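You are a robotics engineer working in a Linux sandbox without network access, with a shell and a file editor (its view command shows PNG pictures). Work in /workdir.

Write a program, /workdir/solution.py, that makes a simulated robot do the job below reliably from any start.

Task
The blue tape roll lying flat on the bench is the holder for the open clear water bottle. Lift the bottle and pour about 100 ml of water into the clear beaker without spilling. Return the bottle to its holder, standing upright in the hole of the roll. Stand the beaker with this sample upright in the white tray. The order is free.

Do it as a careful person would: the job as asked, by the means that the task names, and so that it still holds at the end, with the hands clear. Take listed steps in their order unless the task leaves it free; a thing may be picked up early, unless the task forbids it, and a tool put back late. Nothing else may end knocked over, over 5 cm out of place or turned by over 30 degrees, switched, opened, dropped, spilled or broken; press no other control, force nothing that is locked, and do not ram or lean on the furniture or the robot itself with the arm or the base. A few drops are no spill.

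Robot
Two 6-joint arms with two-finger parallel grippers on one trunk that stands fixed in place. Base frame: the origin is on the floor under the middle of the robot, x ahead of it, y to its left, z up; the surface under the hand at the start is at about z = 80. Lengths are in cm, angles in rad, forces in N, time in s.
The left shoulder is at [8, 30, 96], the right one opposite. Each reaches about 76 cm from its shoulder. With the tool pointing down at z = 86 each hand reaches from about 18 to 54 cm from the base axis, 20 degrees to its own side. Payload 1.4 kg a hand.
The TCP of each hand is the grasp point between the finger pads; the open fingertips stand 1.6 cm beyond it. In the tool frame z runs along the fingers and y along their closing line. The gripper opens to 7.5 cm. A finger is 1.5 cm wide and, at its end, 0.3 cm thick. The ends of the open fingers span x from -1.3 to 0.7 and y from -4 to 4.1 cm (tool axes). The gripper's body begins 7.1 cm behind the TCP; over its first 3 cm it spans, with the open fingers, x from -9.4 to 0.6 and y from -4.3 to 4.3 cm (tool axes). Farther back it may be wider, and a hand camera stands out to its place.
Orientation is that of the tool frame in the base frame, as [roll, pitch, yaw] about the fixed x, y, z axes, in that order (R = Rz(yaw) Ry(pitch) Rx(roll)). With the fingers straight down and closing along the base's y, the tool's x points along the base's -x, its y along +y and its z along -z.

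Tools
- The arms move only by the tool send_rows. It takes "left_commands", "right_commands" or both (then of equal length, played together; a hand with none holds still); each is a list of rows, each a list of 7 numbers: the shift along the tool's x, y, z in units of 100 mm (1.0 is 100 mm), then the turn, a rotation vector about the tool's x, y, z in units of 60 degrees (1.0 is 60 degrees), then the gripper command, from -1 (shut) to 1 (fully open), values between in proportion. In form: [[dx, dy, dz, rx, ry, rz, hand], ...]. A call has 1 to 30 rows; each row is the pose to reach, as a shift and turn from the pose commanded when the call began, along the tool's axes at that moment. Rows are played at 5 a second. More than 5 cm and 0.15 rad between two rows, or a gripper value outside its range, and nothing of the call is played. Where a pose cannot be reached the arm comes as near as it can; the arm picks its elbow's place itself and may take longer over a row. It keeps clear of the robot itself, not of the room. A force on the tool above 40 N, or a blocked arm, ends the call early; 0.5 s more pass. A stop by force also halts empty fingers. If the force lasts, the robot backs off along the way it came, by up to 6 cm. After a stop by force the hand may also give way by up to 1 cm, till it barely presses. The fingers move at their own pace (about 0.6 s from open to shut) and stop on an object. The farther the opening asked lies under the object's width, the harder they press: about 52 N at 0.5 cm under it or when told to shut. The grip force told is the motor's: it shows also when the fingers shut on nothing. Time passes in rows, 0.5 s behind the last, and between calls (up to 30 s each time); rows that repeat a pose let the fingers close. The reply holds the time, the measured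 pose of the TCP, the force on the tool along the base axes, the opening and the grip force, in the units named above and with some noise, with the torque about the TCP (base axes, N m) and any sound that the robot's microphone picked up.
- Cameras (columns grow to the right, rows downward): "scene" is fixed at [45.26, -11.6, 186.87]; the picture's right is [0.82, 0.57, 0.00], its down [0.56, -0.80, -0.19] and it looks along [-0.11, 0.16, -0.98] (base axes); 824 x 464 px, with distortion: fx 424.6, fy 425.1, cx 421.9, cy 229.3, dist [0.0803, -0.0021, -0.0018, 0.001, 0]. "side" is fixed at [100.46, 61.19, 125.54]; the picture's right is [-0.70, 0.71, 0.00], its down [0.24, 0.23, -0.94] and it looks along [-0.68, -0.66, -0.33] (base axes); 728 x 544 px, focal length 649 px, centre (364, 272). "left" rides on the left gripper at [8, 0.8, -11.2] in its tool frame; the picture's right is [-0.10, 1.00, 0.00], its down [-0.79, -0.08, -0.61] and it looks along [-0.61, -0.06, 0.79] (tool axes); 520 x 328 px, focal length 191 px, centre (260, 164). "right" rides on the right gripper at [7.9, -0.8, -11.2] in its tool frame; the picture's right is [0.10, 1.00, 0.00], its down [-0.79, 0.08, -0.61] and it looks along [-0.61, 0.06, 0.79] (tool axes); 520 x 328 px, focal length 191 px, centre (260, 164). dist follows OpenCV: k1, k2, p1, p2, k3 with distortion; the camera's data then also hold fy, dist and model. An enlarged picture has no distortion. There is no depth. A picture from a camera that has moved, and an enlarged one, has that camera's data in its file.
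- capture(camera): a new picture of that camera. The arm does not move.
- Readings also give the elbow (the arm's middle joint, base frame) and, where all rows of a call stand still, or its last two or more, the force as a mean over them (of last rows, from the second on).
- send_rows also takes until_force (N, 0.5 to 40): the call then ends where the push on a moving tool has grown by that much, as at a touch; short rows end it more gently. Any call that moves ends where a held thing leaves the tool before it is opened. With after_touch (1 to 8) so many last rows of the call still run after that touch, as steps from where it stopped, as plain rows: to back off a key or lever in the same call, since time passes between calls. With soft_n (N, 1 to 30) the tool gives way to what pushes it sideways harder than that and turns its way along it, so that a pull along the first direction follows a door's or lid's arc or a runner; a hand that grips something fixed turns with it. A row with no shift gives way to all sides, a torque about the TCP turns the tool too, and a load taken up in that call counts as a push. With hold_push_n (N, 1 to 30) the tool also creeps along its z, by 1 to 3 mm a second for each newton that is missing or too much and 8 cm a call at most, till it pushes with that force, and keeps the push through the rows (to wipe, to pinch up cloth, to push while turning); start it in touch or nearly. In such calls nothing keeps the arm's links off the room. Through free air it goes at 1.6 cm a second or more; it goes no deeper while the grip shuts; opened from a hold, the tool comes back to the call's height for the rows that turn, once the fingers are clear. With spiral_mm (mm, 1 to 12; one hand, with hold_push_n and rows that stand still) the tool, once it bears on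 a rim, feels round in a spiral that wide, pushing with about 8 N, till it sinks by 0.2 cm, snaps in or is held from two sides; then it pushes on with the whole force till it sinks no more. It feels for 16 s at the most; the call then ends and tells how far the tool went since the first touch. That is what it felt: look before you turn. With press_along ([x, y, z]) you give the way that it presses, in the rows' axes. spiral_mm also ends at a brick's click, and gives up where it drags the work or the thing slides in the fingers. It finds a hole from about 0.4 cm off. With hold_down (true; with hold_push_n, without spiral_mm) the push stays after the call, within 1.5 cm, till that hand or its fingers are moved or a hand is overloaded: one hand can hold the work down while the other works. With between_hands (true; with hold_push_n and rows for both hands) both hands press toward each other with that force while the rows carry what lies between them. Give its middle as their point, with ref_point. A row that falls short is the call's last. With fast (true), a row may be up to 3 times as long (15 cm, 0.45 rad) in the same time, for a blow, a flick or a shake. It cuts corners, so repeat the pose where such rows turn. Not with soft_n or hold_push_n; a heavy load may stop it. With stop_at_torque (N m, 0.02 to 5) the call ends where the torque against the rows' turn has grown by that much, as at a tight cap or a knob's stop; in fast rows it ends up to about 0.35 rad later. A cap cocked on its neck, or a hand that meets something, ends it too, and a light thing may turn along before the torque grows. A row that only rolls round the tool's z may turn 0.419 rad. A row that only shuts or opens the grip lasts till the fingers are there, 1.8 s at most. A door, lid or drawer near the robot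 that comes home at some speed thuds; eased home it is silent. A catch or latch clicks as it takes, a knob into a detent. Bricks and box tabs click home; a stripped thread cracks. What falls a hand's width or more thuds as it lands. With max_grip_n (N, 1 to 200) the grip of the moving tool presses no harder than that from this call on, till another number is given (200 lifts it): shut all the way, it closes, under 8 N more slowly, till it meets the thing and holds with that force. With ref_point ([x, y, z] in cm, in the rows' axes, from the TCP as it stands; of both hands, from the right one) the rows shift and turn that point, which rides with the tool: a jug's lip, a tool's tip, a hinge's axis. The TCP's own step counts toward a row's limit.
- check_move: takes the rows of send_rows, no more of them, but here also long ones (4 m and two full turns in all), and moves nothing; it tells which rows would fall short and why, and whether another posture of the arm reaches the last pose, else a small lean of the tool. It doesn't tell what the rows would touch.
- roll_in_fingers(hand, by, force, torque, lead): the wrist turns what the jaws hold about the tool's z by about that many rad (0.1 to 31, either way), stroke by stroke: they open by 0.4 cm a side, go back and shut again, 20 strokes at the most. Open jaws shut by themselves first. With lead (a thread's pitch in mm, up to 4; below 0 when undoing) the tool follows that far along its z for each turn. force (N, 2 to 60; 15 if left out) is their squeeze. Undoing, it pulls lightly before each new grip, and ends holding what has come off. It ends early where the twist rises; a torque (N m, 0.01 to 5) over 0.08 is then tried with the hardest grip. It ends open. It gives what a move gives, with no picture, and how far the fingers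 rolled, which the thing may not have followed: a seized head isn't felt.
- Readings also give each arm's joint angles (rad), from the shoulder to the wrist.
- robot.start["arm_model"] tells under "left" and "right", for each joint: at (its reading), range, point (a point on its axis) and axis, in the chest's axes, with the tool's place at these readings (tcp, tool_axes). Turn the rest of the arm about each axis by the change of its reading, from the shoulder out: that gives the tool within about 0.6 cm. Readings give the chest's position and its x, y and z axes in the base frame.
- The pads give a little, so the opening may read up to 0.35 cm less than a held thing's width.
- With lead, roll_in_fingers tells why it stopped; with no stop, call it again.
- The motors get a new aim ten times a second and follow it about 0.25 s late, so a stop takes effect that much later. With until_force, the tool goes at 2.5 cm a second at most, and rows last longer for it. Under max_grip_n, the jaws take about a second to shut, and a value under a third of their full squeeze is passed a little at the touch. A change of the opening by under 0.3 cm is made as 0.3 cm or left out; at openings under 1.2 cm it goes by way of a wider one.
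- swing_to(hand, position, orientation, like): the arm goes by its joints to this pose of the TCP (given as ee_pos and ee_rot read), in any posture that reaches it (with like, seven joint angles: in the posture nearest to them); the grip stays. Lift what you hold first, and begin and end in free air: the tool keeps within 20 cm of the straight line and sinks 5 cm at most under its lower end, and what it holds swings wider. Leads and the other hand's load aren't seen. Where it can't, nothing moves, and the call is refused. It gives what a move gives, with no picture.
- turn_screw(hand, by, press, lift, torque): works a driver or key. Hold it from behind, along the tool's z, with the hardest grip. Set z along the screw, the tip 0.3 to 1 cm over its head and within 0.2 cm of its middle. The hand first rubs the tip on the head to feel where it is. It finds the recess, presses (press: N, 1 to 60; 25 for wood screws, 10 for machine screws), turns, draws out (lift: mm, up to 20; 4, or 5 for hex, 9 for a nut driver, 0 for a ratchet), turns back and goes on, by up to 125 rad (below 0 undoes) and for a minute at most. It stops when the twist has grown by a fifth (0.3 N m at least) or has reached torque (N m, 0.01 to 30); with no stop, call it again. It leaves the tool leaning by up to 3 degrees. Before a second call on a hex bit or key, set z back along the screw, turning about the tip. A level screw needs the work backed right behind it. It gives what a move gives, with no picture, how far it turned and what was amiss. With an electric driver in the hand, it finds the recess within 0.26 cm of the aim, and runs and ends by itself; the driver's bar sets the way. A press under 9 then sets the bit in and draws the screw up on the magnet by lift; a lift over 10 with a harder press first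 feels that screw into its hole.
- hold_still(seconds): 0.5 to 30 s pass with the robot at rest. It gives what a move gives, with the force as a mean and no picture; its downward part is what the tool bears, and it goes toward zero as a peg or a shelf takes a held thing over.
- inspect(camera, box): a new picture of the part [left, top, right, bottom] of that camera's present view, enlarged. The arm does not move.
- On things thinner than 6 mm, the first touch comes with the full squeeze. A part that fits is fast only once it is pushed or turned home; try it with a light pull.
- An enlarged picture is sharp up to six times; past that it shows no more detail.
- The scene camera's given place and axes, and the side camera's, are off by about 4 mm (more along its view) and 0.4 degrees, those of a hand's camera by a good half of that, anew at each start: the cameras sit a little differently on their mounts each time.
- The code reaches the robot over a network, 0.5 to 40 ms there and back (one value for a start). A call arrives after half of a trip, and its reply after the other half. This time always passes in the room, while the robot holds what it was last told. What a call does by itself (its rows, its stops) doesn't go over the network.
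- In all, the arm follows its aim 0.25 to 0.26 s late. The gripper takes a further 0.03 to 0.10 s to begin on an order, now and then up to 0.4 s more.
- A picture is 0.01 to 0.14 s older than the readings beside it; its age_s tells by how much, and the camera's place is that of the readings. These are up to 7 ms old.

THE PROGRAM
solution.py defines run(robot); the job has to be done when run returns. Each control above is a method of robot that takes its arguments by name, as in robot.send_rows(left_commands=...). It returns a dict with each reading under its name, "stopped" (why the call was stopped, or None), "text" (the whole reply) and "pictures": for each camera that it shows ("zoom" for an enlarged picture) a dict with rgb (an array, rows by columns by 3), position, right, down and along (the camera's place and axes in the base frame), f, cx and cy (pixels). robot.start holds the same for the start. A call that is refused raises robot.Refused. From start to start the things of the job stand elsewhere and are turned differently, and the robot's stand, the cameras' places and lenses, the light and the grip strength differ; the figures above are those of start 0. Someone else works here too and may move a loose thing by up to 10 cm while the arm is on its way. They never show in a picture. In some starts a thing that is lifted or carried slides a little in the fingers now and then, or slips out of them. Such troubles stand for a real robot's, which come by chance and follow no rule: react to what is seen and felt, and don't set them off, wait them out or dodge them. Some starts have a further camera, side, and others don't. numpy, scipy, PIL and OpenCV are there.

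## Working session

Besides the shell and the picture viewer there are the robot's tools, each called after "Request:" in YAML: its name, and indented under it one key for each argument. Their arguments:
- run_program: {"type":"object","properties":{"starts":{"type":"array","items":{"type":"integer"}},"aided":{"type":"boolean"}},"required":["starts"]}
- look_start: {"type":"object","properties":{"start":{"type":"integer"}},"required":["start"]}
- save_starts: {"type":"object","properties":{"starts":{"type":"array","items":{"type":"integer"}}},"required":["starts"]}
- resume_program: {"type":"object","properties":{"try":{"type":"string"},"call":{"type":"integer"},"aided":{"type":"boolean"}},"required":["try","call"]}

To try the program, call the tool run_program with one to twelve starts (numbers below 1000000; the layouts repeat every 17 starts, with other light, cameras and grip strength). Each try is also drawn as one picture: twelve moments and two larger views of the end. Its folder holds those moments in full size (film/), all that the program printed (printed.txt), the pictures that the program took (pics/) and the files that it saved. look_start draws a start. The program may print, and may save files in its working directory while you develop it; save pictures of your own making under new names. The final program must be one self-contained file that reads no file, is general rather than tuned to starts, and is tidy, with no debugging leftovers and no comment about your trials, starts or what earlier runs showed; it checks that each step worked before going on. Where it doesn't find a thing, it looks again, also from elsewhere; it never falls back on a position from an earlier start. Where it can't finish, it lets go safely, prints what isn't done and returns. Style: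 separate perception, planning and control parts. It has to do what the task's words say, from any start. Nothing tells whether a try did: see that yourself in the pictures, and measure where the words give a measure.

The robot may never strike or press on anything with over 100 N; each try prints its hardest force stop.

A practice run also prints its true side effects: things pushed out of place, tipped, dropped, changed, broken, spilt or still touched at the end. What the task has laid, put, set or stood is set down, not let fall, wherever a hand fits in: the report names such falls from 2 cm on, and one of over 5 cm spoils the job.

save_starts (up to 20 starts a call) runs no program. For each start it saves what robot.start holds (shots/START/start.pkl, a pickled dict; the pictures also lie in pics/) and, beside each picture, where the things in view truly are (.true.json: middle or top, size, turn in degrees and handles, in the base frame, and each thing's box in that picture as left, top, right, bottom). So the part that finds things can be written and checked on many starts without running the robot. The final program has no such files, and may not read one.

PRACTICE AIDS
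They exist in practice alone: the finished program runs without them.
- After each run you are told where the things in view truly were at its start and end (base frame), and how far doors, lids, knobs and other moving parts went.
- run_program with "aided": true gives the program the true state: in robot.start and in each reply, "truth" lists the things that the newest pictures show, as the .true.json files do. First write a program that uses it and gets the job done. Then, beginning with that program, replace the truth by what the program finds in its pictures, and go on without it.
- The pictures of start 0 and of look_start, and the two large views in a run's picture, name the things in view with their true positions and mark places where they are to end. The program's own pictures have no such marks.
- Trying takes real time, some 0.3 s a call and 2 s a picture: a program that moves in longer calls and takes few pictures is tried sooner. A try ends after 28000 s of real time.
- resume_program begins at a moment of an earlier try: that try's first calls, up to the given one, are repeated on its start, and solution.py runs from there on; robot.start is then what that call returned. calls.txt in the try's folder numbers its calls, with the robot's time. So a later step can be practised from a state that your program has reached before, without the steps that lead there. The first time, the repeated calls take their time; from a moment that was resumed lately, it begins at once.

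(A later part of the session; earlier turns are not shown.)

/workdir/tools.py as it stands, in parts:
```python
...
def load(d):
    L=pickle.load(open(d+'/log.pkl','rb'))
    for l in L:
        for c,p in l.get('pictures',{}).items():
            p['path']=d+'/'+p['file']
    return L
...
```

Request:
run_program:
  starts: [0,4,5,6,7,9,10,11,13,14,15,16]
  aided: true

```text
start 0: the program ran to its end; ended at 156 s after 121 calls; force stops 0; side effects: none; picture: runs/015_start0/film.png
truly, at the start (base frame, cm): rinse water bottle middle [58.0, -19.0, 88.4], turned 90.0 degrees; lab beaker middle [44.6, -1.1, 84.7], turned -160.0 degrees; masking tape middle [58.5, -19.0, 81.2], turned 90.0 degrees; weighing tray top [51.1, 27.9, 80.4], turned 143.0 degrees; weighing tray middle [51.1, 27.9, 81.7], turned 143.0 degrees; lid middle [55.0, -32.0, 80.8], turned 90.0 degrees; reset button middle [70.5, 20.5, 86.0], slid to -0.0 (shut 0.0, open 0.4); rework tray middle [72.0, -30.0, 81.1], turned 90.0 degrees; mode dial middle [73.0, 28.0, 86.4], turned to 0.0 degrees (shut 0.0, open 120.0); empty-socket board middle [72.0, -24.0, 81.0], turned 90.0 degrees; tester power switch middle [73.0, 34.8, 86.4], turned to 60.0 degrees (shut 0.0, open 60.0); empty-socket board middle [72.0, -36.0, 81.0], turned 88.0 degrees; start button middle [70.5, 14.7, 86.0], slid to -0.0 (shut 0.0, open 0.4); print button middle [75.8, 45.7, 89.0], slid to -0.0 (shut 0.0, open 0.4); emergency stop button middle [77.0, 15.5, 87.8], slid to 0.0 (shut 0.0, open 0.8); plug-in relay middle [73.5, -9.5, 81.0], turned 90.0 degrees
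truly, at the end (base frame, cm): rinse water bottle middle [58.5, -18.9, 88.4], turned 87.0 degrees; lab beaker middle [51.8, 27.6, 85.1], turned -138.0 degrees; masking tape middle [58.3, -18.9, 81.2], turned 90.0 degrees; weighing tray top [51.1, 27.9, 80.4], turned 143.0 degrees; weighing tray middle [51.1, 27.9, 81.7], turned 143.0 degrees; lid middle [55.0, -32.0, 80.8], turned 90.0 degrees
truly, parts that move: reset button slides from 0 (shut) to 4 (open) mm: -0 at the start, -0 to -0 on the way, -0 at the end; mode dial turns from 0 (shut) to 120 (open) degrees: 0 at the start, 0 to 0 on the way, 0 at the end; tester power switch turns from 0 (shut) to 60 (open) degrees: 60 at the start, 60 to 60 on the way, 60 at the end; start button slides from 0 (shut) to 4 (open) mm: -0 at the start, -0 to -0 on the way, -0 at the end; print button slides from 0 (shut) to 4 (open) mm: -0 at the start, -0 to -0 on the way, -0 at the end; emergency stop button slides from 0 (shut) to 8 (open) mm: 0 at the start, 0 to 0 on the way, 0 at the end; printer switch turns from 0 (shut) to 60 (open) degrees: 60 at the start, 60 to 60 on the way, 60 at the end
Done, with 108 ml in the beaker.

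start 4: the program ran to its end; ended at 169 s after 135 calls; force stops 0; side effects: none; picture: runs/015_start4/film.png
truly, at the start (base frame, cm): rinse water bottle middle [43.0, -19.0, 88.4], turned 90.0 degrees; lab beaker middle [43.1, 2.8, 84.7], turned 54.0 degrees; masking tape middle [43.5, -19.0, 81.2], turned 90.0 degrees; weighing tray top [42.1, 23.1, 80.4], turned 17.0 degrees; lid middle [40.0, -32.0, 80.8], turned 90.0 degrees; weighing tray middle [42.1, 23.1, 81.7], turned 17.0 degrees; mode dial middle [58.0, 28.0, 86.4], turned to 0.0 degrees (shut 0.0, open 120.0); reset button middle [55.5, 20.5, 86.0], slid to -0.0 (shut 0.0, open 0.4); tester power switch middle [58.0, 34.8, 86.4], turned to 60.0 degrees (shut 0.0, open 60.0); rework tray middle [57.0, -30.0, 81.1], turned 90.0 degrees; empty-socket board middle [57.0, -24.0, 81.0], turned 90.0 degrees; empty-socket board middle [57.0, -36.0, 81.0], turned 88.0 degrees; start button middle [55.5, 14.7, 86.0], slid to -0.0 (shut 0.0, open 0.4); print button middle [60.8, 45.7, 89.0], slid to -0.0 (shut 0.0, open 0.4); emergency stop button middle [62.0, 15.5, 87.8], slid to 0.0 (shut 0.0, open 0.8); plug-in relay middle [58.5, -9.5, 81.0], turned 90.0 degrees
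truly, at the end (base frame, cm): rinse water bottle middle [43.4, -19.2, 88.4], turned 68.0 degrees; lab beaker middle [42.7, 22.9, 85.1], turned 120.0 degrees; masking tape middle [43.2, -19.1, 81.2], turned 90.0 degrees; weighing tray top [42.1, 23.1, 80.4], turned 17.0 degrees; lid middle [40.0, -32.0, 80.8], turned 90.0 degrees; weighing tray middle [42.1, 23.1, 81.7], turned 17.0 degrees; tester power switch middle [58.0, 34.8, 86.4], turned to 60.0 degrees (shut 0.0, open 60.0); mode dial middle [58.0, 28.0, 86.4], turned to 0.0 degrees (shut 0.0, open 120.0); print button middle [60.8, 45.7, 89.0], slid to -0.0 (shut 0.0, open 0.4); empty-socket board middle [57.0, -36.0, 81.0], turned 88.0 degrees; reset button middle [55.5, 20.5, 86.0], slid to -0.0 (shut 0.0, open 0.4); rework tray middle [57.0, -30.0, 81.1], turned 90.0 degrees; printer switch middle [61.6, 51.5, 89.5], turned to 60.0 degrees (shut 0.0, open 60.0); empty-socket board middle [57.0, -24.0, 81.0], turned 90.0 degrees; start button middle [55.5, 14.7, 86.0], slid to -0.0 (shut 0.0, open 0.4); pass tray middle [57.0, -59.0, 81.1], turned 90.0 degrees
truly, parts that move: mode dial turns from 0 (shut) to 120 (open) degrees: 0 at the start, 0 to 0 on the way, 0 at the end; reset button slides from 0 (shut) to 4 (open) mm: -0 at the start, -0 to -0 on the way, -0 at the end; tester power switch turns from 0 (shut) to 60 (open) degrees: 60 at the start, 60 to 60 on the way, 60 at the end; start button slides from 0 (shut) to 4 (open) mm: -0 at the start, -0 to -0 on the way, -0 at the end; print button slides from 0 (shut) to 4 (open) mm: -0 at the start, -0 to -0 on the way, -0 at the end; emergency stop button slides from 0 (shut) to 8 (open) mm: 0 at the start, 0 to 0 on the way, 0 at the end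; printer switch turns from 0 (shut) to 60 (open) degrees: 60 at the start, 60 to 60 on the way, 60 at the end; outer clamp bar turns from 0 (shut) to 88 (open) degrees: 0 at the start, 0 to 0 on the way, 0 at the end
Done, with 103 ml in the beaker.

start 5: the program ran to its end; ended at 66 s after 87 calls; force stops 0; side effects: none; picture: runs/015_start5/film.png
truly, at the start (base frame, cm): rinse water bottle middle [58.0, -19.0, 88.4], turned 90.0 degrees; lab beaker middle [52.2, -4.9, 84.7], turned 83.0 degrees; masking tape middle [58.5, -19.0, 81.2], turned 90.0 degrees; weighing tray top [50.3, 19.3, 80.4], turned 45.0 degrees; weighing tray middle [50.3, 19.3, 81.7], turned 45.0 degrees; lid middle [55.0, -32.0, 80.8], turned 90.0 degrees; reset button middle [70.5, 20.5, 86.0], slid to -0.0 (shut 0.0, open 0.4); rework tray middle [72.0, -30.0, 81.1], turned 90.0 degrees; mode dial middle [73.0, 28.0, 86.4], turned to 0.0 degrees (shut 0.0, open 120.0); empty-socket board middle [72.0, -24.0, 81.0], turned 90.0 degrees; tester power switch middle [73.0, 34.8, 86.4], turned to 60.0 degrees (shut 0.0, open 60.0); empty-socket board middle [72.0, -36.0, 81.0], turned 88.0 degrees; start button middle [70.5, 14.7, 86.0], slid to -0.0 (shut 0.0, open 0.4); print button middle [75.8, 45.7, 89.0], slid to -0.0 (shut 0.0, open 0.4); emergency stop button middle [77.0, 15.5, 87.8], slid to 0.0 (shut 0.0, open 0.8); plug-in relay middle [73.5, -9.5, 81.0], turned 90.0 degrees
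truly, at the end (base frame, cm): rinse water bottle middle [57.6, -19.5, 88.4], turned 99.0 degrees; lab beaker middle [52.2, -4.9, 84.7], turned 83.0 degrees; masking tape middle [57.9, -19.6, 81.2], turned 92.0 degrees; weighing tray top [50.3, 19.3, 80.4], turned 45.0 degrees; lid middle [55.0, -32.0, 80.8], turned 90.0 degrees; empty-socket board middle [72.0, -24.0, 81.0], turned 90.0 degrees; plug-in relay middle [73.5, -9.5, 81.0], turned 90.0 degrees; rework tray middle [72.0, -30.0, 81.1], turned 90.0 degrees; relay tray middle [72.0, -7.0, 80.9], turned 90.0 degrees; plug-in relay middle [70.5, -4.5, 81.0], turned 90.0 degrees; empty-socket board middle [72.0, -36.0, 81.0], turned 88.0 degrees; start button middle [70.5, 14.7, 86.0], slid to -0.0 (shut 0.0, open 0.4); weighing tray middle [50.3, 19.3, 81.7], turned 45.0 degrees; nest plate middle [94.3, -34.2, 91.2], turned 90.0 degrees; acrylic lid middle [95.7, -32.5, 93.2], turned to -0.0 degrees (shut 0.0, open 80.0); emergency stop button middle [77.0, 15.5, 87.8], slid to 0.0 (shut 0.0, open 0.8)
truly, parts that move: reset button slides from 0 (shut) to 4 (open) mm: -0 at the start, -0 to -0 on the way, -0 at the end; mode dial turns from 0 (shut) to 120 (open) degrees: 0 at the start, 0 to 0 on the way, 0 at the end; tester power switch turns from 0 (shut) to 60 (open) degrees: 60 at the start, 60 to 60 on the way, 60 at the end; start button slides from 0 (shut) to 4 (open) mm: -0 at the start, -0 to -0 on the way, -0 at the end; print button slides from 0 (shut) to 4 (open) mm: -0 at the start, -0 to -0 on the way, -0 at the end; emergency stop button slides from 0 (shut) to 8 (open) mm: 0 at the start, 0 to 0 on the way, 0 at the end; printer switch turns from 0 (shut) to 60 (open) degrees: 60 at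 the start, 60 to 60 on the way, 60 at the end; acrylic lid turns from 0 (shut) to 80 (open) degrees: -0 at the start, -0 to -0 on the way, -0 at the end
Trouble: the right arm was stopped: stopped in row 1 (right hand): the arm was blocked; the commanded pose is now the measured one
Trouble: row 1 steps farther than a row can; nothing moved
Trouble: the tape roll is not to be seen
Trouble: row 1 steps farther than a row can; nothing moved
Trouble: row 1 steps farther than a row can; nothing moved
Trouble: the tape roll is not to be seen
Trouble: row 1 steps farther than a row can; nothing moved
Trouble: row 1 steps farther than a row can; nothing moved
Trouble: the tape roll is not to be seen
Trouble: row 1 steps farther than a row can; nothing moved
Trouble: row 1 steps farther than a row can; nothing moved
Trouble: row 1 steps farther than a row can; nothing moved
Not done: the sample is not poured; the bottle is not in its roll; the beaker is not in the tray.

start 6: the program ran to its end; ended at 156 s after 123 calls; force stops 0; side effects: none; picture: runs/015_start6/film.png
truly, at the start (base frame, cm): rinse water bottle middle [48.0, -19.0, 88.4], turned 90.0 degrees; lab beaker middle [41.7, 3.0, 84.7], turned 161.0 degrees; masking tape middle [48.5, -19.0, 81.2], turned 90.0 degrees; weighing tray top [43.7, 30.5, 80.4], turned 97.0 degrees; weighing tray middle [43.7, 30.5, 81.7], turned 97.0 degrees; lid middle [45.0, -32.0, 80.8], turned 90.0 degrees; reset button middle [60.5, 20.5, 86.0], slid to -0.0 (shut 0.0, open 0.4); mode dial middle [63.0, 28.0, 86.4], turned to 0.0 degrees (shut 0.0, open 120.0); rework tray middle [62.0, -30.0, 81.1], turned 90.0 degrees; tester power switch middle [63.0, 34.8, 86.4], turned to 60.0 degrees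 (shut 0.0, open 60.0); empty-socket board middle [62.0, -24.0, 81.0], turned 90.0 degrees; empty-socket board middle [62.0, -36.0, 81.0], turned 88.0 degrees; start button middle [60.5, 14.7, 86.0], slid to -0.0 (shut 0.0, open 0.4); print button middle [65.8, 45.7, 89.0], slid to -0.0 (shut 0.0, open 0.4); emergency stop button middle [67.0, 15.5, 87.8], slid to 0.0 (shut 0.0, open 0.8); plug-in relay middle [63.5, -9.5, 81.0], turned 90.0 degrees
truly, at the end (base frame, cm): rinse water bottle middle [48.5, -18.9, 88.4], turned 90.0 degrees; lab beaker middle [44.6, 30.5, 85.1], turned -160.0 degrees; masking tape middle [48.3, -19.0, 81.2], turned 90.0 degrees; weighing tray top [43.7, 30.5, 80.4], turned 97.0 degrees; weighing tray middle [43.7, 30.5, 81.7], turned 97.0 degrees; lid middle [45.0, -32.0, 80.8], turned 90.0 degrees; tester power switch middle [63.0, 34.8, 86.4], turned to 60.0 degrees (shut 0.0, open 60.0); empty-socket board middle [62.0, -36.0, 81.0], turned 88.0 degrees; mode dial middle [63.0, 28.0, 86.4], turned to 0.0 degrees (shut 0.0, open 120.0); print button middle [65.8, 45.7, 89.0], slid to -0.0 (shut 0.0, open 0.4); rework tray middle [62.0, -30.0, 81.1], turned 90.0 degrees; reset button middle [60.5, 20.5, 86.0], slid to -0.0 (shut 0.0, open 0.4); empty-socket board middle [62.0, -24.0, 81.0], turned 90.0 degrees; printer switch middle [66.6, 51.5, 89.5], turned to 60.0 degrees (shut 0.0, open 60.0); start button middle [60.5, 14.7, 86.0], slid to -0.0 (shut 0.0, open 0.4)
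truly, parts that move: reset button slides from 0 (shut) to 4 (open) mm: -0 at the start, -0 to -0 on the way, -0 at the end; mode dial turns from 0 (shut) to 120 (open) degrees: 0 at the start, 0 to 0 on the way, 0 at the end; tester power switch turns from 0 (shut) to 60 (open) degrees: 60 at the start, 60 to 60 on the way, 60 at the end; start button slides from 0 (shut) to 4 (open) mm: -0 at the start, -0 to -0 on the way, -0 at the end; print button slides from 0 (shut) to 4 (open) mm: -0 at the start, -0 to -0 on the way, -0 at the end; emergency stop button slides from 0 (shut) to 8 (open) mm: 0 at the start, 0 to 0 on the way, 0 at the end; printer switch turns from 0 (shut) to 60 (open) degrees: 60 at the start, 60 to 60 on the way, 60 at the end
Done, with 100 ml in the beaker.

start 7: the program ran to its end; ended at 170 s after 132 calls; force stops 0; side effects: none; picture: runs/015_start7/film.png
truly, at the start (base frame, cm): rinse water bottle middle [58.0, -19.0, 88.4], turned 90.0 degrees; lab beaker middle [45.8, 3.5, 84.7], turned 59.0 degrees; masking tape middle [58.5, -19.0, 81.2], turned 90.0 degrees; weighing tray top [52.5, 26.7, 80.4], turned 153.0 degrees; weighing tray middle [52.5, 26.7, 81.7], turned 153.0 degrees; lid middle [55.0, -32.0, 80.8], turned 90.0 degrees; reset button middle [70.5, 20.5, 86.0], slid to -0.0 (shut 0.0, open 0.4); rework tray middle [72.0, -30.0, 81.1], turned 90.0 degrees; mode dial middle [73.0, 28.0, 86.4], turned to 0.0 degrees (shut 0.0, open 120.0); empty-socket board middle [72.0, -24.0, 81.0], turned 90.0 degrees; tester power switch middle [73.0, 34.8, 86.4], turned to 60.0 degrees (shut 0.0, open 60.0); empty-socket board middle [72.0, -36.0, 81.0], turned 88.0 degrees; start button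 middle [70.5, 14.7, 86.0], slid to -0.0 (shut 0.0, open 0.4); print button middle [75.8, 45.7, 89.0], slid to -0.0 (shut 0.0, open 0.4); emergency stop button middle [77.0, 15.5, 87.8], slid to 0.0 (shut 0.0, open 0.8); plug-in relay middle [73.5, -9.5, 81.0], turned 90.0 degrees
truly, at the end (base frame, cm): rinse water bottle middle [58.7, -19.0, 88.4], turned 86.0 degrees; lab beaker middle [52.7, 26.2, 85.1], turned 130.0 degrees; masking tape middle [58.4, -19.0, 81.2], turned 90.0 degrees; weighing tray top [52.5, 26.7, 80.4], turned 153.0 degrees; weighing tray middle [52.5, 26.7, 81.7], turned 153.0 degrees; lid middle [55.0, -32.0, 80.8], turned 90.0 degrees
truly, parts that move: reset button slides from 0 (shut) to 4 (open) mm: -0 at the start, -0 to -0 on the way, -0 at the end; mode dial turns from 0 (shut) to 120 (open) degrees: 0 at the start, 0 to 0 on the way, 0 at the end; tester power switch turns from 0 (shut) to 60 (open) degrees: 60 at the start, 60 to 60 on the way, 60 at the end; start button slides from 0 (shut) to 4 (open) mm: -0 at the start, -0 to -0 on the way, -0 at the end; print button slides from 0 (shut) to 4 (open) mm: -0 at the start, -0 to -0 on the way, -0 at the end; emergency stop button slides from 0 (shut) to 8 (open) mm: 0 at the start, 0 to 0 on the way, 0 at the end; printer switch turns from 0 (shut) to 60 (open) degrees: 60 at the start, 60 to 60 on the way, 60 at the end
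Done, with 100 ml in the beaker.

start 9: the program ran to its end; ended at 154 s after 120 calls; force stops 0; side effects: none; picture: runs/015_start9/film.png
truly, at the start (base frame, cm): rinse water bottle middle [48.0, -19.0, 88.4], turned 90.0 degrees; lab beaker middle [48.3, 4.1, 84.7], turned 81.0 degrees; masking tape middle [48.5, -19.0, 81.2], turned 90.0 degrees; weighing tray top [42.7, 26.9, 80.4], turned -116.0 degrees; weighing tray middle [42.7, 26.9, 81.7], turned -116.0 degrees; lid middle [45.0, -32.0, 80.8], turned 90.0 degrees; reset button middle [60.5, 20.5, 86.0], slid to -0.0 (shut 0.0, open 0.4); mode dial middle [63.0, 28.0, 86.4], turned to 0.0 degrees (shut 0.0, open 120.0); rework tray middle [62.0, -30.0, 81.1], turned 90.0 degrees; tester power switch middle [63.0, 34.8, 86.4], turned to 60.0 degrees (shut 0.0, open 60.0); empty-socket board middle [62.0, -24.0, 81.0], turned 90.0 degrees; empty-socket board middle [62.0, -36.0, 81.0], turned 88.0 degrees; start button middle [60.5, 14.7, 86.0], slid to -0.0 (shut 0.0, open 0.4); print button middle [65.8, 45.7, 89.0], slid to -0.0 (shut 0.0, open 0.4); emergency stop button middle [67.0, 15.5, 87.8], slid to 0.0 (shut 0.0, open 0.8); plug-in relay middle [63.5, -9.5, 81.0], turned 90.0 degrees
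truly, at the end (base frame, cm): rinse water bottle middle [48.6, -19.1, 88.4], turned 90.0 degrees; lab beaker middle [43.1, 26.4, 85.1], turned 120.0 degrees; masking tape middle [48.3, -19.0, 81.2], turned 90.0 degrees; weighing tray top [42.7, 26.9, 80.4], turned -116.0 degrees; lid middle [45.0, -32.0, 80.8], turned 90.0 degrees; weighing tray middle [42.7, 26.9, 81.7], turned -116.0 degrees; tester power switch middle [63.0, 34.8, 86.4], turned to 60.0 degrees (shut 0.0, open 60.0); empty-socket board middle [62.0, -36.0, 81.0], turned 88.0 degrees; mode dial middle [63.0, 28.0, 86.4], turned to 0.0 degrees (shut 0.0, open 120.0); rework tray middle [62.0, -30.0, 81.1], turned 90.0 degrees; print button middle [65.8, 45.7, 89.0], slid to -0.0 (shut 0.0, open 0.4); reset button middle [60.5, 20.5, 86.0], slid to -0.0 (shut 0.0, open 0.4); empty-socket board middle [62.0, -24.0, 81.0], turned 90.0 degrees; printer switch middle [66.6, 51.5, 89.5], turned to 60.0 degrees (shut 0.0, open 60.0); bench scale tare button middle [57.4, 67.5, 81.9], slid to -0.0 (shut 0.0, open 0.2)
truly, parts that move: reset button slides from 0 (shut) to 4 (open) mm: -0 at the start, -0 to -0 on the way, -0 at the end; mode dial turns from 0 (shut) to 120 (open) degrees: 0 at the start, 0 to 0 on the way, 0 at the end; tester power switch turns from 0 (shut) to 60 (open) degrees: 60 at the start, 60 to 60 on the way, 60 at the end; start button slides from 0 (shut) to 4 (open) mm: -0 at the start, -0 to -0 on the way, -0 at the end; print button slides from 0 (shut) to 4 (open) mm: -0 at the start, -0 to -0 on the way, -0 at the end; emergency stop button slides from 0 (shut) to 8 (open) mm: 0 at the start, 0 to 0 on the way, 0 at the end; printer switch turns from 0 (shut) to 60 (open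) degrees: 60 at the start, 60 to 60 on the way, 60 at the end; outer clamp bar turns from 0 (shut) to 88 (open) degrees: 0 at the start, 0 to 0 on the way, 0 at the end
Done, with 91 ml in the beaker.

start 10: the program ran to its end; ended at 161 s after 122 calls; force stops 0; side effects: none; picture: runs/015_start10/film.png
truly, at the start (base frame, cm): rinse water bottle middle [58.0, -19.0, 88.4], turned 90.0 degrees; lab beaker middle [49.6, 4.6, 84.7], turned 120.0 degrees; masking tape middle [58.5, -19.0, 81.2], turned 90.0 degrees; weighing tray top [57.0, 20.0, 80.4], turned -117.0 degrees; lid middle [55.0, -32.0, 80.8], turned 90.0 degrees; weighing tray middle [57.0, 20.0, 81.7], turned -117.0 degrees; reset button middle [70.5, 20.5, 86.0], slid to -0.0 (shut 0.0, open 0.4); rework tray middle [72.0, -30.0, 81.1], turned 90.0 degrees; mode dial middle [73.0, 28.0, 86.4], turned to 0.0 degrees (shut 0.0, open 120.0); empty-socket board middle [72.0, -24.0, 81.0], turned 90.0 degrees; tester power switch middle [73.0, 34.8, 86.4], turned to 60.0 degrees (shut 0.0, open 60.0); empty-socket board middle [72.0, -36.0, 81.0], turned 88.0 degrees; start button middle [70.5, 14.7, 86.0], slid to -0.0 (shut 0.0, open 0.4); print button middle [75.8, 45.7, 89.0], slid to -0.0 (shut 0.0, open 0.4); emergency stop button middle [77.0, 15.5, 87.8], slid to 0.0 (shut 0.0, open 0.8); plug-in relay middle [73.5, -9.5, 81.0], turned 90.0 degrees
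truly, at the end (base frame, cm): rinse water bottle middle [58.5, -19.0, 88.4], turned 90.0 degrees; lab beaker middle [57.6, 19.7, 85.1], turned 139.0 degrees; masking tape middle [58.4, -19.0, 81.2], turned 90.0 degrees; weighing tray top [57.0, 20.0, 80.4], turned -117.0 degrees; lid middle [55.0, -32.0, 80.8], turned 90.0 degrees; weighing tray middle [57.0, 20.0, 81.7], turned -117.0 degrees
truly, parts that move: reset button slides from 0 (shut) to 4 (open) mm: -0 at the start, -0 to -0 on the way, -0 at the end; mode dial turns from 0 (shut) to 120 (open) degrees: 0 at the start, 0 to 0 on the way, 0 at the end; tester power switch turns from 0 (shut) to 60 (open) degrees: 60 at the start, 60 to 60 on the way, 60 at the end; start button slides from 0 (shut) to 4 (open) mm: -0 at the start, -0 to -0 on the way, -0 at the end; print button slides from 0 (shut) to 4 (open) mm: -0 at the start, -0 to -0 on the way, -0 at the end; emergency stop button slides from 0 (shut) to 8 (open) mm: 0 at the start, 0 to 0 on the way, 0 at the end; printer switch turns from 0 (shut) to 60 (open) degrees: 60 at the start, 60 to 60 on the way, 60 at the end
Done, with 108 ml in the beaker.

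start 11: the program ran to its end; ended at 162 s after 128 calls; force stops 0; side effects: none; picture: runs/015_start11/film.png
truly, at the start (base frame, cm): rinse water bottle middle [53.0, -14.0, 88.4], turned 90.0 degrees; lab beaker middle [42.1, 10.1, 84.7], turned 17.0 degrees; masking tape middle [53.5, -14.0, 81.2], turned 90.0 degrees; weighing tray top [42.9, 24.4, 80.4], turned 179.0 degrees; weighing tray middle [42.9, 24.4, 81.7], turned 179.0 degrees; lid middle [50.0, -27.0, 80.8], turned 90.0 degrees; reset button middle [65.5, 25.5, 86.0], slid to -0.0 (shut 0.0, open 0.4); start button middle [65.5, 19.7, 86.0], slid to -0.0 (shut 0.0, open 0.4); empty-socket board middle [67.0, -31.0, 81.0], turned 88.0 degrees; mode dial middle [68.0, 33.0, 86.4], turned to 0.0 degrees (shut 0.0, open 120.0); rework tray middle [67.0, -25.0, 81.1], turned 90.0 degrees; tester power switch middle [68.0, 39.8, 86.4], turned to 60.0 degrees (shut 0.0, open 60.0); empty-socket board middle [67.0, -19.0, 81.0], turned 90.0 degrees; emergency stop button middle [72.0, 20.5, 87.8], slid to 0.0 (shut 0.0, open 0.8); pass tray middle [67.0, -54.0, 81.1], turned 90.0 degrees; print button middle [70.8, 50.7, 89.0], slid to -0.0 (shut 0.0, open 0.4)
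truly, at the end (base frame, cm): rinse water bottle middle [53.5, -13.9, 88.4], turned 90.0 degrees; lab beaker middle [43.9, 24.3, 85.1], turned 37.0 degrees; masking tape middle [53.5, -14.0, 81.2], turned 90.0 degrees; weighing tray top [42.9, 24.4, 80.4], turned 179.0 degrees; weighing tray middle [42.9, 24.4, 81.7], turned 179.0 degrees; lid middle [50.0, -27.0, 80.8], turned 90.0 degrees; tester power switch middle [68.0, 39.8, 86.4], turned to 60.0 degrees (shut 0.0, open 60.0); reset button middle [65.5, 25.5, 86.0], slid to -0.0 (shut 0.0, open 0.4); mode dial middle [68.0, 33.0, 86.4], turned to 0.0 degrees (shut 0.0, open 120.0)
truly, parts that move: reset button slides from 0 (shut) to 4 (open) mm: -0 at the start, -0 to -0 on the way, -0 at the end; start button slides from 0 (shut) to 4 (open) mm: -0 at the start, -0 to -0 on the way, -0 at the end; mode dial turns from 0 (shut) to 120 (open) degrees: 0 at the start, 0 to 0 on the way, 0 at the end; tester power switch turns from 0 (shut) to 60 (open) degrees: 60 at the start, 60 to 60 on the way, 60 at the end; emergency stop button slides from 0 (shut) to 8 (open) mm: 0 at the start, 0 to 0 on the way, 0 at the end; print button slides from 0 (shut) to 4 (open) mm: -0 at the start, -0 to -0 on the way, -0 at the end; printer switch turns from 0 (shut) to 60 (open) degrees: 60 at the start, 60 to 60 on the way, 60 at the end
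Done, with 103 ml in the beaker.

start 13: the program ran to its end; ended at 155 s after 122 calls; force stops 0; side effects: none; picture: runs/015_start13/film.png
truly, at the start (base frame, cm): rinse water bottle middle [48.0, -24.0, 88.4], turned 90.0 degrees; lab beaker middle [41.5, -8.2, 84.7], turned -46.0 degrees; masking tape middle [48.5, -24.0, 81.2], turned 90.0 degrees; weighing tray top [39.0, 19.1, 80.4], turned 73.0 degrees; weighing tray middle [39.0, 19.1, 81.7], turned 73.0 degrees; lid middle [45.0, -37.0, 80.8], turned 90.0 degrees; tester power switch middle [63.0, 29.8, 86.4], turned to 60.0 degrees (shut 0.0, open 60.0); mode dial middle [63.0, 23.0, 86.4], turned to 0.0 degrees (shut 0.0, open 120.0); reset button middle [60.5, 15.5, 86.0], slid to -0.0 (shut 0.0, open 0.4); print button middle [65.8, 40.7, 89.0], slid to -0.0 (shut 0.0, open 0.4); start button middle [60.5, 9.7, 86.0], slid to -0.0 (shut 0.0, open 0.4); printer switch middle [66.6, 46.5, 89.5], turned to 60.0 degrees (shut 0.0, open 60.0); empty-socket board middle [62.0, -29.0, 81.0], turned 90.0 degrees; rework tray middle [62.0, -35.0, 81.1], turned 90.0 degrees; emergency stop button middle [67.0, 10.5, 87.8], slid to 0.0 (shut 0.0, open 0.8); empty-socket board middle [62.0, -41.0, 81.0], turned 88.0 degrees
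truly, at the end (base frame, cm): rinse water bottle middle [48.4, -23.7, 88.4], turned 90.0 degrees; lab beaker middle [39.3, 18.9, 85.1], turned -13.0 degrees; masking tape middle [48.2, -23.9, 81.2], turned 91.0 degrees; weighing tray top [39.0, 19.1, 80.4], turned 73.0 degrees; lid middle [45.0, -37.0, 80.8], turned 90.0 degrees; weighing tray middle [39.0, 19.1, 81.7], turned 73.0 degrees; tester power switch middle [63.0, 29.8, 86.4], turned to 60.0 degrees (shut 0.0, open 60.0); empty-socket board middle [62.0, -41.0, 81.0], turned 88.0 degrees; print button middle [65.8, 40.7, 89.0], slid to -0.0 (shut 0.0, open 0.4); rework tray middle [62.0, -35.0, 81.1], turned 90.0 degrees; empty-socket board middle [62.0, -29.0, 81.0], turned 90.0 degrees; printer switch middle [66.6, 46.5, 89.5], turned to 60.0 degrees (shut 0.0, open 60.0); mode dial middle [63.0, 23.0, 86.4], turned to 0.0 degrees (shut 0.0, open 120.0); bench scale tare button middle [57.4, 62.5, 81.9], slid to -0.0 (shut 0.0, open 0.2); reset button middle [60.5, 15.5, 86.0], slid to -0.0 (shut 0.0, open 0.4)
truly, parts that move: tester power switch turns from 0 (shut) to 60 (open) degrees: 60 at the start, 60 to 60 on the way, 60 at the end; mode dial turns from 0 (shut) to 120 (open) degrees: 0 at the start, 0 to 0 on the way, 0 at the end; reset button slides from 0 (shut) to 4 (open) mm: -0 at the start, -0 to -0 on the way, -0 at the end; print button slides from 0 (shut) to 4 (open) mm: -0 at the start, -0 to -0 on the way, -0 at the end; start button slides from 0 (shut) to 4 (open) mm: -0 at the start, -0 to -0 on the way, -0 at the end; printer switch turns from 0 (shut) to 60 (open) degrees: 60 at the start, 60 to 60 on the way, 60 at the end; emergency stop button slides from 0 (shut) to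 8 (open) mm: 0 at the start, 0 to 0 on the way, 0 at the end; bench scale tare button slides from 0 (shut) to 2 (open) mm: -0 at the start, -0 to -0 on the way, -0 at the end
Done, with 97 ml in the beaker.

start 14: the program ran to its end; ended at 151 s after 118 calls; force stops 0; side effects: none; picture: runs/015_start14/film.png
truly, at the start (base frame, cm): rinse water bottle middle [48.0, -14.0, 88.4], turned 90.0 degrees; lab beaker middle [46.3, 4.4, 84.7], turned 138.0 degrees; masking tape middle [48.5, -14.0, 81.2], turned 90.0 degrees; weighing tray top [40.7, 22.3, 80.4], turned 0.0 degrees; lid middle [45.0, -27.0, 80.8], turned 90.0 degrees; weighing tray middle [40.7, 22.3, 81.7], turned 0.0 degrees; reset button middle [60.5, 25.5, 86.0], slid to -0.0 (shut 0.0, open 0.4); start button middle [60.5, 19.7, 86.0], slid to -0.0 (shut 0.0, open 0.4); mode dial middle [63.0, 33.0, 86.4], turned to 0.0 degrees (shut 0.0, open 120.0); empty-socket board middle [62.0, -31.0, 81.0], turned 88.0 degrees; rework tray middle [62.0, -25.0, 81.1], turned 90.0 degrees; tester power switch middle [63.0, 39.8, 86.4], turned to 60.0 degrees (shut 0.0, open 60.0); empty-socket board middle [62.0, -19.0, 81.0], turned 90.0 degrees; emergency stop button middle [67.0, 20.5, 87.8], slid to 0.0 (shut 0.0, open 0.8); print button middle [65.8, 50.7, 89.0], slid to -0.0 (shut 0.0, open 0.4); pass tray middle [62.0, -54.0, 81.1], turned 90.0 degrees
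truly, at the end (base frame, cm): rinse water bottle middle [48.4, -13.9, 88.4], turned 91.0 degrees; lab beaker middle [41.7, 22.3, 85.1], turned 158.0 degrees; masking tape middle [48.2, -14.1, 81.2], turned 90.0 degrees; weighing tray top [40.7, 22.3, 80.4], turned 0.0 degrees; weighing tray middle [40.7, 22.3, 81.7], turned 0.0 degrees; lid middle [45.0, -27.0, 80.8], turned 90.0 degrees; tester power switch middle [63.0, 39.8, 86.4], turned to 60.0 degrees (shut 0.0, open 60.0); reset button middle [60.5, 25.5, 86.0], slid to -0.0 (shut 0.0, open 0.4); mode dial middle [63.0, 33.0, 86.4], turned to 0.0 degrees (shut 0.0, open 120.0); start button middle [60.5, 19.7, 86.0], slid to -0.0 (shut 0.0, open 0.4); print button middle [65.8, 50.7, 89.0], slid to -0.0 (shut 0.0, open 0.4); empty-socket board middle [62.0, -31.0, 81.0], turned 88.0 degrees; pass tray middle [62.0, -54.0, 81.1], turned 90.0 degrees; rework tray middle [62.0, -25.0, 81.1], turned 90.0 degrees
truly, parts that move: reset button slides from 0 (shut) to 4 (open) mm: -0 at the start, -0 to -0 on the way, -0 at the end; start button slides from 0 (shut) to 4 (open) mm: -0 at the start, -0 to -0 on the way, -0 at the end; mode dial turns from 0 (shut) to 120 (open) degrees: 0 at the start, 0 to 0 on the way, 0 at the end; tester power switch turns from 0 (shut) to 60 (open) degrees: 60 at the start, 60 to 60 on the way, 60 at the end; emergency stop button slides from 0 (shut) to 8 (open) mm: 0 at the start, 0 to 0 on the way, 0 at the end; print button slides from 0 (shut) to 4 (open) mm: -0 at the start, -0 to -0 on the way, -0 at the end; printer switch turns from 0 (shut) to 60 (open) degrees: 60 at the start, 60 to 60 on the way, 60 at the end; outer clamp bar turns from 0 (shut) to 88 (open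) degrees: 0 at the start, 0 to 0 on the way, 0 at the end
Done, with 108 ml in the beaker.

start 15: the program ran to its end; ended at 214 s after 137 calls; force stops 0; side effects: none; picture: runs/015_start15/film.png
truly, at the start (base frame, cm): rinse water bottle middle [58.0, -19.0, 88.4], turned 90.0 degrees; lab beaker middle [45.6, -1.7, 84.7], turned 138.0 degrees; masking tape middle [58.5, -19.0, 81.2], turned 90.0 degrees; weighing tray top [57.1, 15.5, 80.4], turned 72.0 degrees; lid middle [55.0, -32.0, 80.8], turned 90.0 degrees; weighing tray middle [57.1, 15.5, 81.7], turned 72.0 degrees; reset button middle [70.5, 20.5, 86.0], slid to -0.0 (shut 0.0, open 0.4); rework tray middle [72.0, -30.0, 81.1], turned 90.0 degrees; empty-socket board middle [72.0, -24.0, 81.0], turned 90.0 degrees; empty-socket board middle [72.0, -36.0, 81.0], turned 88.0 degrees; mode dial middle [73.0, 28.0, 86.4], turned to 0.0 degrees (shut 0.0, open 120.0); tester power switch middle [73.0, 34.8, 86.4], turned to 60.0 degrees (shut 0.0, open 60.0); start button middle [70.5, 14.7, 86.0], slid to -0.0 (shut 0.0, open 0.4); print button middle [75.8, 45.7, 89.0], slid to -0.0 (shut 0.0, open 0.4); plug-in relay middle [73.5, -9.5, 81.0], turned 90.0 degrees; emergency stop button middle [77.0, 15.5, 87.8], slid to 0.0 (shut 0.0, open 0.8)
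truly, at the end (base frame, cm): rinse water bottle middle [59.2, -6.4, 88.4], turned 105.0 degrees; lab beaker middle [45.6, -1.7, 84.7], turned 138.0 degrees; masking tape middle [57.9, -19.3, 81.2], turned 89.0 degrees; weighing tray top [57.1, 15.5, 80.4], turned 72.0 degrees; lid middle [55.0, -32.0, 80.8], turned 90.0 degrees; weighing tray middle [57.1, 15.5, 81.7], turned 72.0 degrees
truly, parts that move: reset button slides from 0 (shut) to 4 (open) mm: -0 at the start, -0 to -0 on the way, -0 at the end; mode dial turns from 0 (shut) to 120 (open) degrees: 0 at the start, 0 to 0 on the way, 0 at the end; tester power switch turns from 0 (shut) to 60 (open) degrees: 60 at the start, 60 to 60 on the way, 60 at the end; start button slides from 0 (shut) to 4 (open) mm: -0 at the start, -0 to -0 on the way, -0 at the end; print button slides from 0 (shut) to 4 (open) mm: -0 at the start, -0 to -0 on the way, -0 at the end; emergency stop button slides from 0 (shut) to 8 (open) mm: 0 at the start, 0 to 0 on the way, 0 at the end; printer switch turns from 0 (shut) to 60 (open) degrees: 60 at the start, 60 to 60 on the way, 60 at the end; acrylic lid turns from 0 (shut) to 80 (open) degrees: -0 at the start, -0 to -0 on the way, -0 at the end
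Trouble: the right hand does not see the tape roll where it stood
Trouble: the right hand does not see the tape roll where it stood
Trouble: the right hand does not see the tape roll where it stood
Trouble: the right hand does not see the tape roll where it stood
Not done: the bottle is not in its roll; the beaker is not in the tray.

start 16: the program ran to its end; ended at 152 s after 120 calls; force stops 0; side effects: none; picture: runs/015_start16/film.png
truly, at the start (base frame, cm): rinse water bottle middle [48.0, -24.0, 88.4], turned 90.0 degrees; lab beaker middle [42.5, -2.9, 84.7], turned -114.0 degrees; masking tape middle [48.5, -24.0, 81.2], turned 90.0 degrees; weighing tray top [46.9, 26.1, 80.4], turned -31.0 degrees; weighing tray middle [46.9, 26.1, 81.7], turned -31.0 degrees; lid middle [45.0, -37.0, 80.8], turned 90.0 degrees; tester power switch middle [63.0, 29.8, 86.4], turned to 60.0 degrees (shut 0.0, open 60.0); mode dial middle [63.0, 23.0, 86.4], turned to 0.0 degrees (shut 0.0, open 120.0); reset button middle [60.5, 15.5, 86.0], slid to -0.0 (shut 0.0, open 0.4); print button middle [65.8, 40.7, 89.0], slid to -0.0 (shut 0.0, open 0.4); start button middle [60.5, 9.7, 86.0], slid to -0.0 (shut 0.0, open 0.4); printer switch middle [66.6, 46.5, 89.5], turned to 60.0 degrees (shut 0.0, open 60.0); empty-socket board middle [62.0, -29.0, 81.0], turned 90.0 degrees; rework tray middle [62.0, -35.0, 81.1], turned 90.0 degrees; emergency stop button middle [67.0, 10.5, 87.8], slid to 0.0 (shut 0.0, open 0.8); empty-socket board middle [62.0, -41.0, 81.0], turned 88.0 degrees
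truly, at the end (base frame, cm): rinse water bottle middle [48.4, -23.9, 88.4], turned 90.0 degrees; lab beaker middle [47.2, 26.0, 85.1], turned -59.0 degrees; masking tape middle [48.3, -24.1, 81.2], turned 90.0 degrees; weighing tray top [46.9, 26.1, 80.4], turned -31.0 degrees; lid middle [45.0, -37.0, 80.8], turned 90.0 degrees; weighing tray middle [46.9, 26.1, 81.7], turned -31.0 degrees; empty-socket board middle [62.0, -41.0, 81.0], turned 88.0 degrees; tester power switch middle [63.0, 29.8, 86.4], turned to 60.0 degrees (shut 0.0, open 60.0); rework tray middle [62.0, -35.0, 81.1], turned 90.0 degrees; print button middle [65.8, 40.7, 89.0], slid to -0.0 (shut 0.0, open 0.4); empty-socket board middle [62.0, -29.0, 81.0], turned 90.0 degrees; bench scale tare button middle [57.4, 62.5, 81.9], slid to -0.0 (shut 0.0, open 0.2); printer switch middle [66.6, 46.5, 89.5], turned to 60.0 degrees (shut 0.0, open 60.0); mode dial middle [63.0, 23.0, 86.4], turned to 0.0 degrees (shut 0.0, open 120.0)
truly, parts that move: tester power switch turns from 0 (shut) to 60 (open) degrees: 60 at the start, 60 to 60 on the way, 60 at the end; mode dial turns from 0 (shut) to 120 (open) degrees: 0 at the start, 0 to 0 on the way, 0 at the end; reset button slides from 0 (shut) to 4 (open) mm: -0 at the start, -0 to -0 on the way, -0 at the end; print button slides from 0 (shut) to 4 (open) mm: -0 at the start, -0 to -0 on the way, -0 at the end; start button slides from 0 (shut) to 4 (open) mm: -0 at the start, -0 to -0 on the way, -0 at the end; printer switch turns from 0 (shut) to 60 (open) degrees: 60 at the start, 60 to 60 on the way, 60 at the end; emergency stop button slides from 0 (shut) to 8 (open) mm: 0 at the start, 0 to 0 on the way, 0 at the end; bench scale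 tare button slides from 0 (shut) to 2 (open) mm: -0 at the start, -0 to -0 on the way, -0 at the end
Done, with 104 ml in the beaker.
```

```bash
cd /workdir; head -32 runs/015_start5/trace.txt | cut -c1-200; echo; grep -v -E "pour t|scene" runs/015_start15/trace.txt | cut -c1-200; python3 - <<'EOF'
import pickle
L=pickle.load(open('/workdir/runs/015_start5/log.pkl','rb'))
for i,l in enumerate(L[:45]):
    if l[2].get('stopped'):
        for j in range(i-3,i+1):
            r=L[j][2];print(j,L[j][0],len(L[j][1].get('right_commands',[])),r.get('right_ee_pos'),r.get('right_contact_force'),r.get('right_joint angles'),r.get('right_opening'))
        print(l[2]['text'][:1500]); print([[round(v,3) for v in r] for r in l[1]['right_commands']])
EOF
```

```text
[4] scene tape roll [ 58.64 -19.02] 0.83 vs[+0.14 -0.02]
[5] scene bottle [ 58.16 -19.11] 1.0 vs[+0.16 -0.11 +0.00] tilt 0.0/0
[6] scene beaker [52.24 -4.82] 0.95 vs[+0.04 +0.08 +0.05] tilt 0.0/0
[7] scene tray [50.27 19.17] 1.0 vs[-0.03 -0.13]
[7] WORK ['the sample is not poured', 'the beaker is not in the tray'] t 10.3
[9] scene beaker [52.24 -4.82] 0.95 vs[+0.04 +0.08 +0.05] tilt 0.0/0
[10] cal left beaker True [0.67 0.88 0.75] reach 7.9 [-0.   -0.18 -0.21  1.41  1.47 -1.5 ] [0.19 0.56 0.34] d [0.23 0.41 0.58]
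[14] scene beaker [52.24 -4.82] 0.95 vs[+0.04 +0.08 +0.05] tilt 0.0/0
[15] cal left beaker True [0.61 0.52 0.75] reach 1.67 [ 0.02 -0.14 -0.22  2.09  1.05 -1.75] [ 0.21  0.32 -0.05] d [ 0.07 -0.12 -0.15]
[16] cal left beaker True [0.69 0.66 0.84] reach 0.84 [ 0.02 -0.14 -0.21  2.02  0.98 -2.06] [ 0.24  0.29 -0.06] d [ 0.07  0.02 -0.03]
[16] yaw right 11.79 off 0.0
[19] scene bottle [ 58.16 -19.11] 1.0 vs[+0.16 -0.11 +0.00] tilt 0.0/0
[20] cal right tape roll True [0.62 0.74 0.88 0.79] reach 7.96 [-0.09 -0.09 -0.06 -0.91 -0.2   0.32] [ 0.27 -0.26  0.31] d [ 0.2  -0.25  0.06]
[22] scene bottle [ 58.16 -19.11] 1.0 vs[+0.16 -0.11 +0.00] tilt 0.0/0
[23] cal right tape roll True [0.62 0.81 0.   0.63] reach 2.06 [-0.1  -0.09  0.06 -0.93 -0.28  0.23] [ 0.2  -0.38  0.62] d [ 0.01 -0.13  0.21]
[25] scene bottle [ 58.16 -19.11] 1.0 vs[+0.16 -0.11 +0.00] tilt 0.0/0
[26] cal right tape roll True [0.62 0.79 0.   0.23] reach 0.9 [-0.06 -0.1   0.06 -0.76 -0.38  0.11] [ 0.19 -0.29  0.6 ] d [-0.01  0.05  0.01]
[29] cal right tape roll True [0.6  0.79 0.   0.12] reach 0.8 [-0.05 -0.1   0.06 -0.68 -0.4   0.16] [ 0.17 -0.25  0.58] d [-0.02  0.04 -0.01]
[30] scene bottle [ 58.16 -19.11] 1.0 vs[+0.16 -0.11 +0.00] tilt 0.0/0
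[32] grip right -1 6.6 35.7
[40] STOP stopped in row 1 (right hand): the arm was blocked; the commanded pose is now the measured one
[40] TROUBLE the right arm was stopped: stopped in row 1 (right hand): the arm was blocked; the commanded pose is now the measured one
[41] grip right 1 7.47 0.1
[45] scene tape roll [ 58.07 -19.58] 0.47 vs[+0.17 +0.02]
[46] scene tape roll [68.68 -9.85] 0.07 vs[+10.78 +9.75]
[47] scene tape roll [73.79 -3.95] 0.08 vs[+15.89 +15.65]
[48] scene tape roll [69.95 -4.06] 0.06 vs[+12.05 +15.54]
[49] scene bottle [ 57.72 -19.57] 0.81 vs[+0.12 -0.07 +0.00] tilt 0.0/0
[50] scene beaker [52.24 -4.82] 0.95 vs[+0.04 +0.08 +0.05] tilt 0.0/0
[51] scene tray [50.27 19.17] 1.0 vs[-0.03 -0.13]
[51] WORK ['the sample is not poured', 'the bottle is not in its roll', 'the beaker is not in the tray'] t 56.4
[51] TROUBLE the tape roll is not to be seen

[7] WORK ['the sample is not poured', 'the beaker is not in the tray'] t 10.1
[10] cal left beaker True [0.92 0.95 0.81] reach 7.79 [ 0.24 -0.27 -0.15 -1.5  -1.27 -1.66] [-0.67 -0.82  0.36] d [-0.52 -0.26 -0.03]
[13] cal left beaker True [0.52 0.84 0.78] reach 2.06 [ 0.25 -0.27 -0.12 -1.33 -1.77 -2.03] [-0.8  -0.89  0.47] d [-0.05  0.04 -0.01]
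[14] cal left beaker True [0.56 0.82 0.78] reach 0.84 [ 0.25 -0.29 -0.11 -1.4  -1.75 -2.12] [-0.8  -0.86  0.5 ] d [-0.    0.04  0.02]
[14] yaw right 11.64 off 0.0
[18] cal right tape roll True [0.65 0.76 0.   0.85] reach 7.96 [-0.17  0.2  -0.02  4.01 -0.37  4.07] [-0.67 -0.29 -0.72] d [-0.52  0.28  0.22]
[21] cal right tape roll True [0.62 0.79 0.   0.69] reach 2.05 [-0.23  0.21  0.01  4.08 -0.23  3.6 ] [-0.08 -0.49 -1.42] d [ 0.02 -0.31  0.02]
[24] cal right tape roll True [0.62 0.81 0.   0.17] reach 0.89 [-0.26  0.2   0.03  4.08 -0.17  3.57] [-0.09 -0.6  -1.41] d [-0.   -0.08  0.01]
[27] cal right tape roll True [0.62 0.79 0.   0.06] reach 0.8 [-0.23  0.23  0.03  4.12 -0.14  3.59] [-0.09 -0.53 -1.47] d [-0.01  0.07 -0.03]
[29] cal right tape roll True [0.6  0.79 0.   0.06] reach 0.7 [-0.2   0.24  0.03  4.15 -0.4   3.55] [-0.12 -0.36 -1.5 ] d [-0.02  0.11 -0.02]
[31] cal right tape roll True [0.6  0.79 0.   0.06] reach 0.7 [-0.21  0.26  0.03  4.15 -0.38  3.54] [-0.11 -0.37 -1.52] d [ 0.01 -0.01 -0.02]
[33] cal right tape roll True [0.6  0.79 0.   0.12] reach 0.7 [-0.21  0.26  0.03  4.14 -0.39  3.53] [-0.1  -0.37 -1.52] d [ 0.01 -0.01 -0.  ]
[36] grip right -1 6.52 34.4
[40] hold bottle foot [-0.54 -0.22 -1.4 ] [-0.5   2.96 -0.  ] W 1.91 open 6.52 vs[-0.33 +0.12 -0.02] tilt 2.8/2
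[80] yaw right 11.7 off 0.0
[82] hold bottle foot [ 0.07 -0.08  0.34] [-0.06 -0.52 -0.01] W 0.95 open 6.5 vs[-0.30 -0.20 +0.73] tilt 0.8/4
[85] cal right tape roll False [0.   0.15] reach 0.94 [-0.21  0.26  0.03  4.14 -0.39  3.53] [ 0.   -0.36 -1.59] d [0. 0. 0.]
[85] TROUBLE the right hand does not see the tape roll where it stood
[93] WORK ['the bottle is not in its roll', 'the beaker is not in the tray'] t 126.5
[93] yaw right 11.64 off 0.0
[95] hold bottle foot [ 0.01  0.01 -0.55] [ 0.1  -0.14 -0.  ] W 0.95 open 6.5 vs[-0.32 +0.06 +0.14] tilt 0.3/3
[97] cal right tape roll False [0.   0.12] reach 0.96 [-0.21  0.26  0.03  4.14 -0.39  3.53] [-0.01 -0.36 -1.58] d [0. 0. 0.]
[97] TROUBLE the right hand does not see the tape roll where it stood
[104] WORK ['the bottle is not in its roll', 'the beaker is not in the tray'] t 146.8
[104] yaw right 11.64 off 0.0
[107] hold bottle foot [ 0.04  0.   -0.03] [ 0.16 -0.23 -0.  ] W 0.95 open 6.5 vs[-0.28 +0.01 +0.10] tilt 0.2/3
[111] cal right tape roll False [0.   0.12] reach 0.95 [-0.21  0.26  0.03  4.14 -0.39  3.53] [-0.01 -0.36 -1.58] d [0. 0. 0.]
[111] TROUBLE the right hand does not see the tape roll where it stood
[118] WORK ['the bottle is not in its roll', 'the beaker is not in the tray'] t 169.1
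[118] yaw right 11.67 off 0.0
[120] hold bottle foot [-0.   0.  -0.1] [ 0.11 -0.15 -0.  ] W 0.95 open 6.5 vs[-0.26 -0.04 +1.06] tilt 0.4/4
[122] cal right tape roll False [0.   0.08] reach 0.98 [-0.21  0.26  0.03  4.14 -0.39  3.53] [-0.01 -0.36 -1.57] d [0. 0. 0.]
[122] TROUBLE the right hand does not see the tape roll where it stood
[129] yaw right 28.93 off 5.0
[133] release right [58.41 -6.68 81.32] open 6.5 t 200.9
[134] grip right 1 7.5 0.1
37 send_rows 1 [59.3, -18.85, 93.48] [0.0, -1.2, 1.4] [0.215, 0.415, 0.0, 2.012, -0.518, 1.599, -0.003] 3.84
38 send_rows 1 [59.32, -18.89, 93.62] [4.8, 1.0, 5.3] [0.213, 0.412, 0.0, 2.011, -0.518, 1.595, -0.003] 3.63
39 send_rows 1 [59.3, -18.84, 93.59] [3.2, -0.4, 4.1] [0.215, 0.412, 0.0, 2.009, -0.511, 1.595, -0.003] 3.63
40 send_rows 1 [60.01, -19.04, 94.88] [-3.1, -1.3, 1.9] [0.209, 0.41, 0.0, 2.007, -0.565, 1.599, -0.005] 2.57
time: 45.3
left_ee_pos: [42.74, 0.96, 92.84]
left_ee_rot: [-3.096, 0.625, 2.536]
left_contact_force: [0.5, -0.2, -0.5]
left_ft_torque: [0.0, 0.0, -0.01]
left_opening: 7.5
left_finger_force: 0.0
left_joint angles: [0.66, 0.377, 0.0, 1.66, 0.478, 1.557, 0.044]
left_elbow: [15.31, 22.79, 120.51]
right_ee_pos: [60.01, -19.04, 94.88]
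right_ee_rot: [-3.098, 1.288, -2.917]
right_contact_force: [-3.1, -1.3, 1.9]
right_ft_torque: [0.01, -0.07, -0.02]
right_opening: 2.57
right_finger_force: 1.2
right_joint angles: [0.209, 0.41, 0.0, 2.007, -0.565, 1.599, -0.005]
right_elbow: [18.31, -27.39, 120.2]
right joints allow a turn about the tool's z of: [2.094, -2.094]
chest position: [0.01, -0.0, 96.02]
chest axes: [[1.0, 0.0, 0.0], [0.0, 1.0, 0.0], [0.0, 0.0, 1.0]]
stops so far: 1
stopped in row 1 (right hand): the arm was blocked; the commanded pose is now the measured one
[[0.112, 0.002, -0.008, -0.001, 0.034, -0.0, -1.0]]
```

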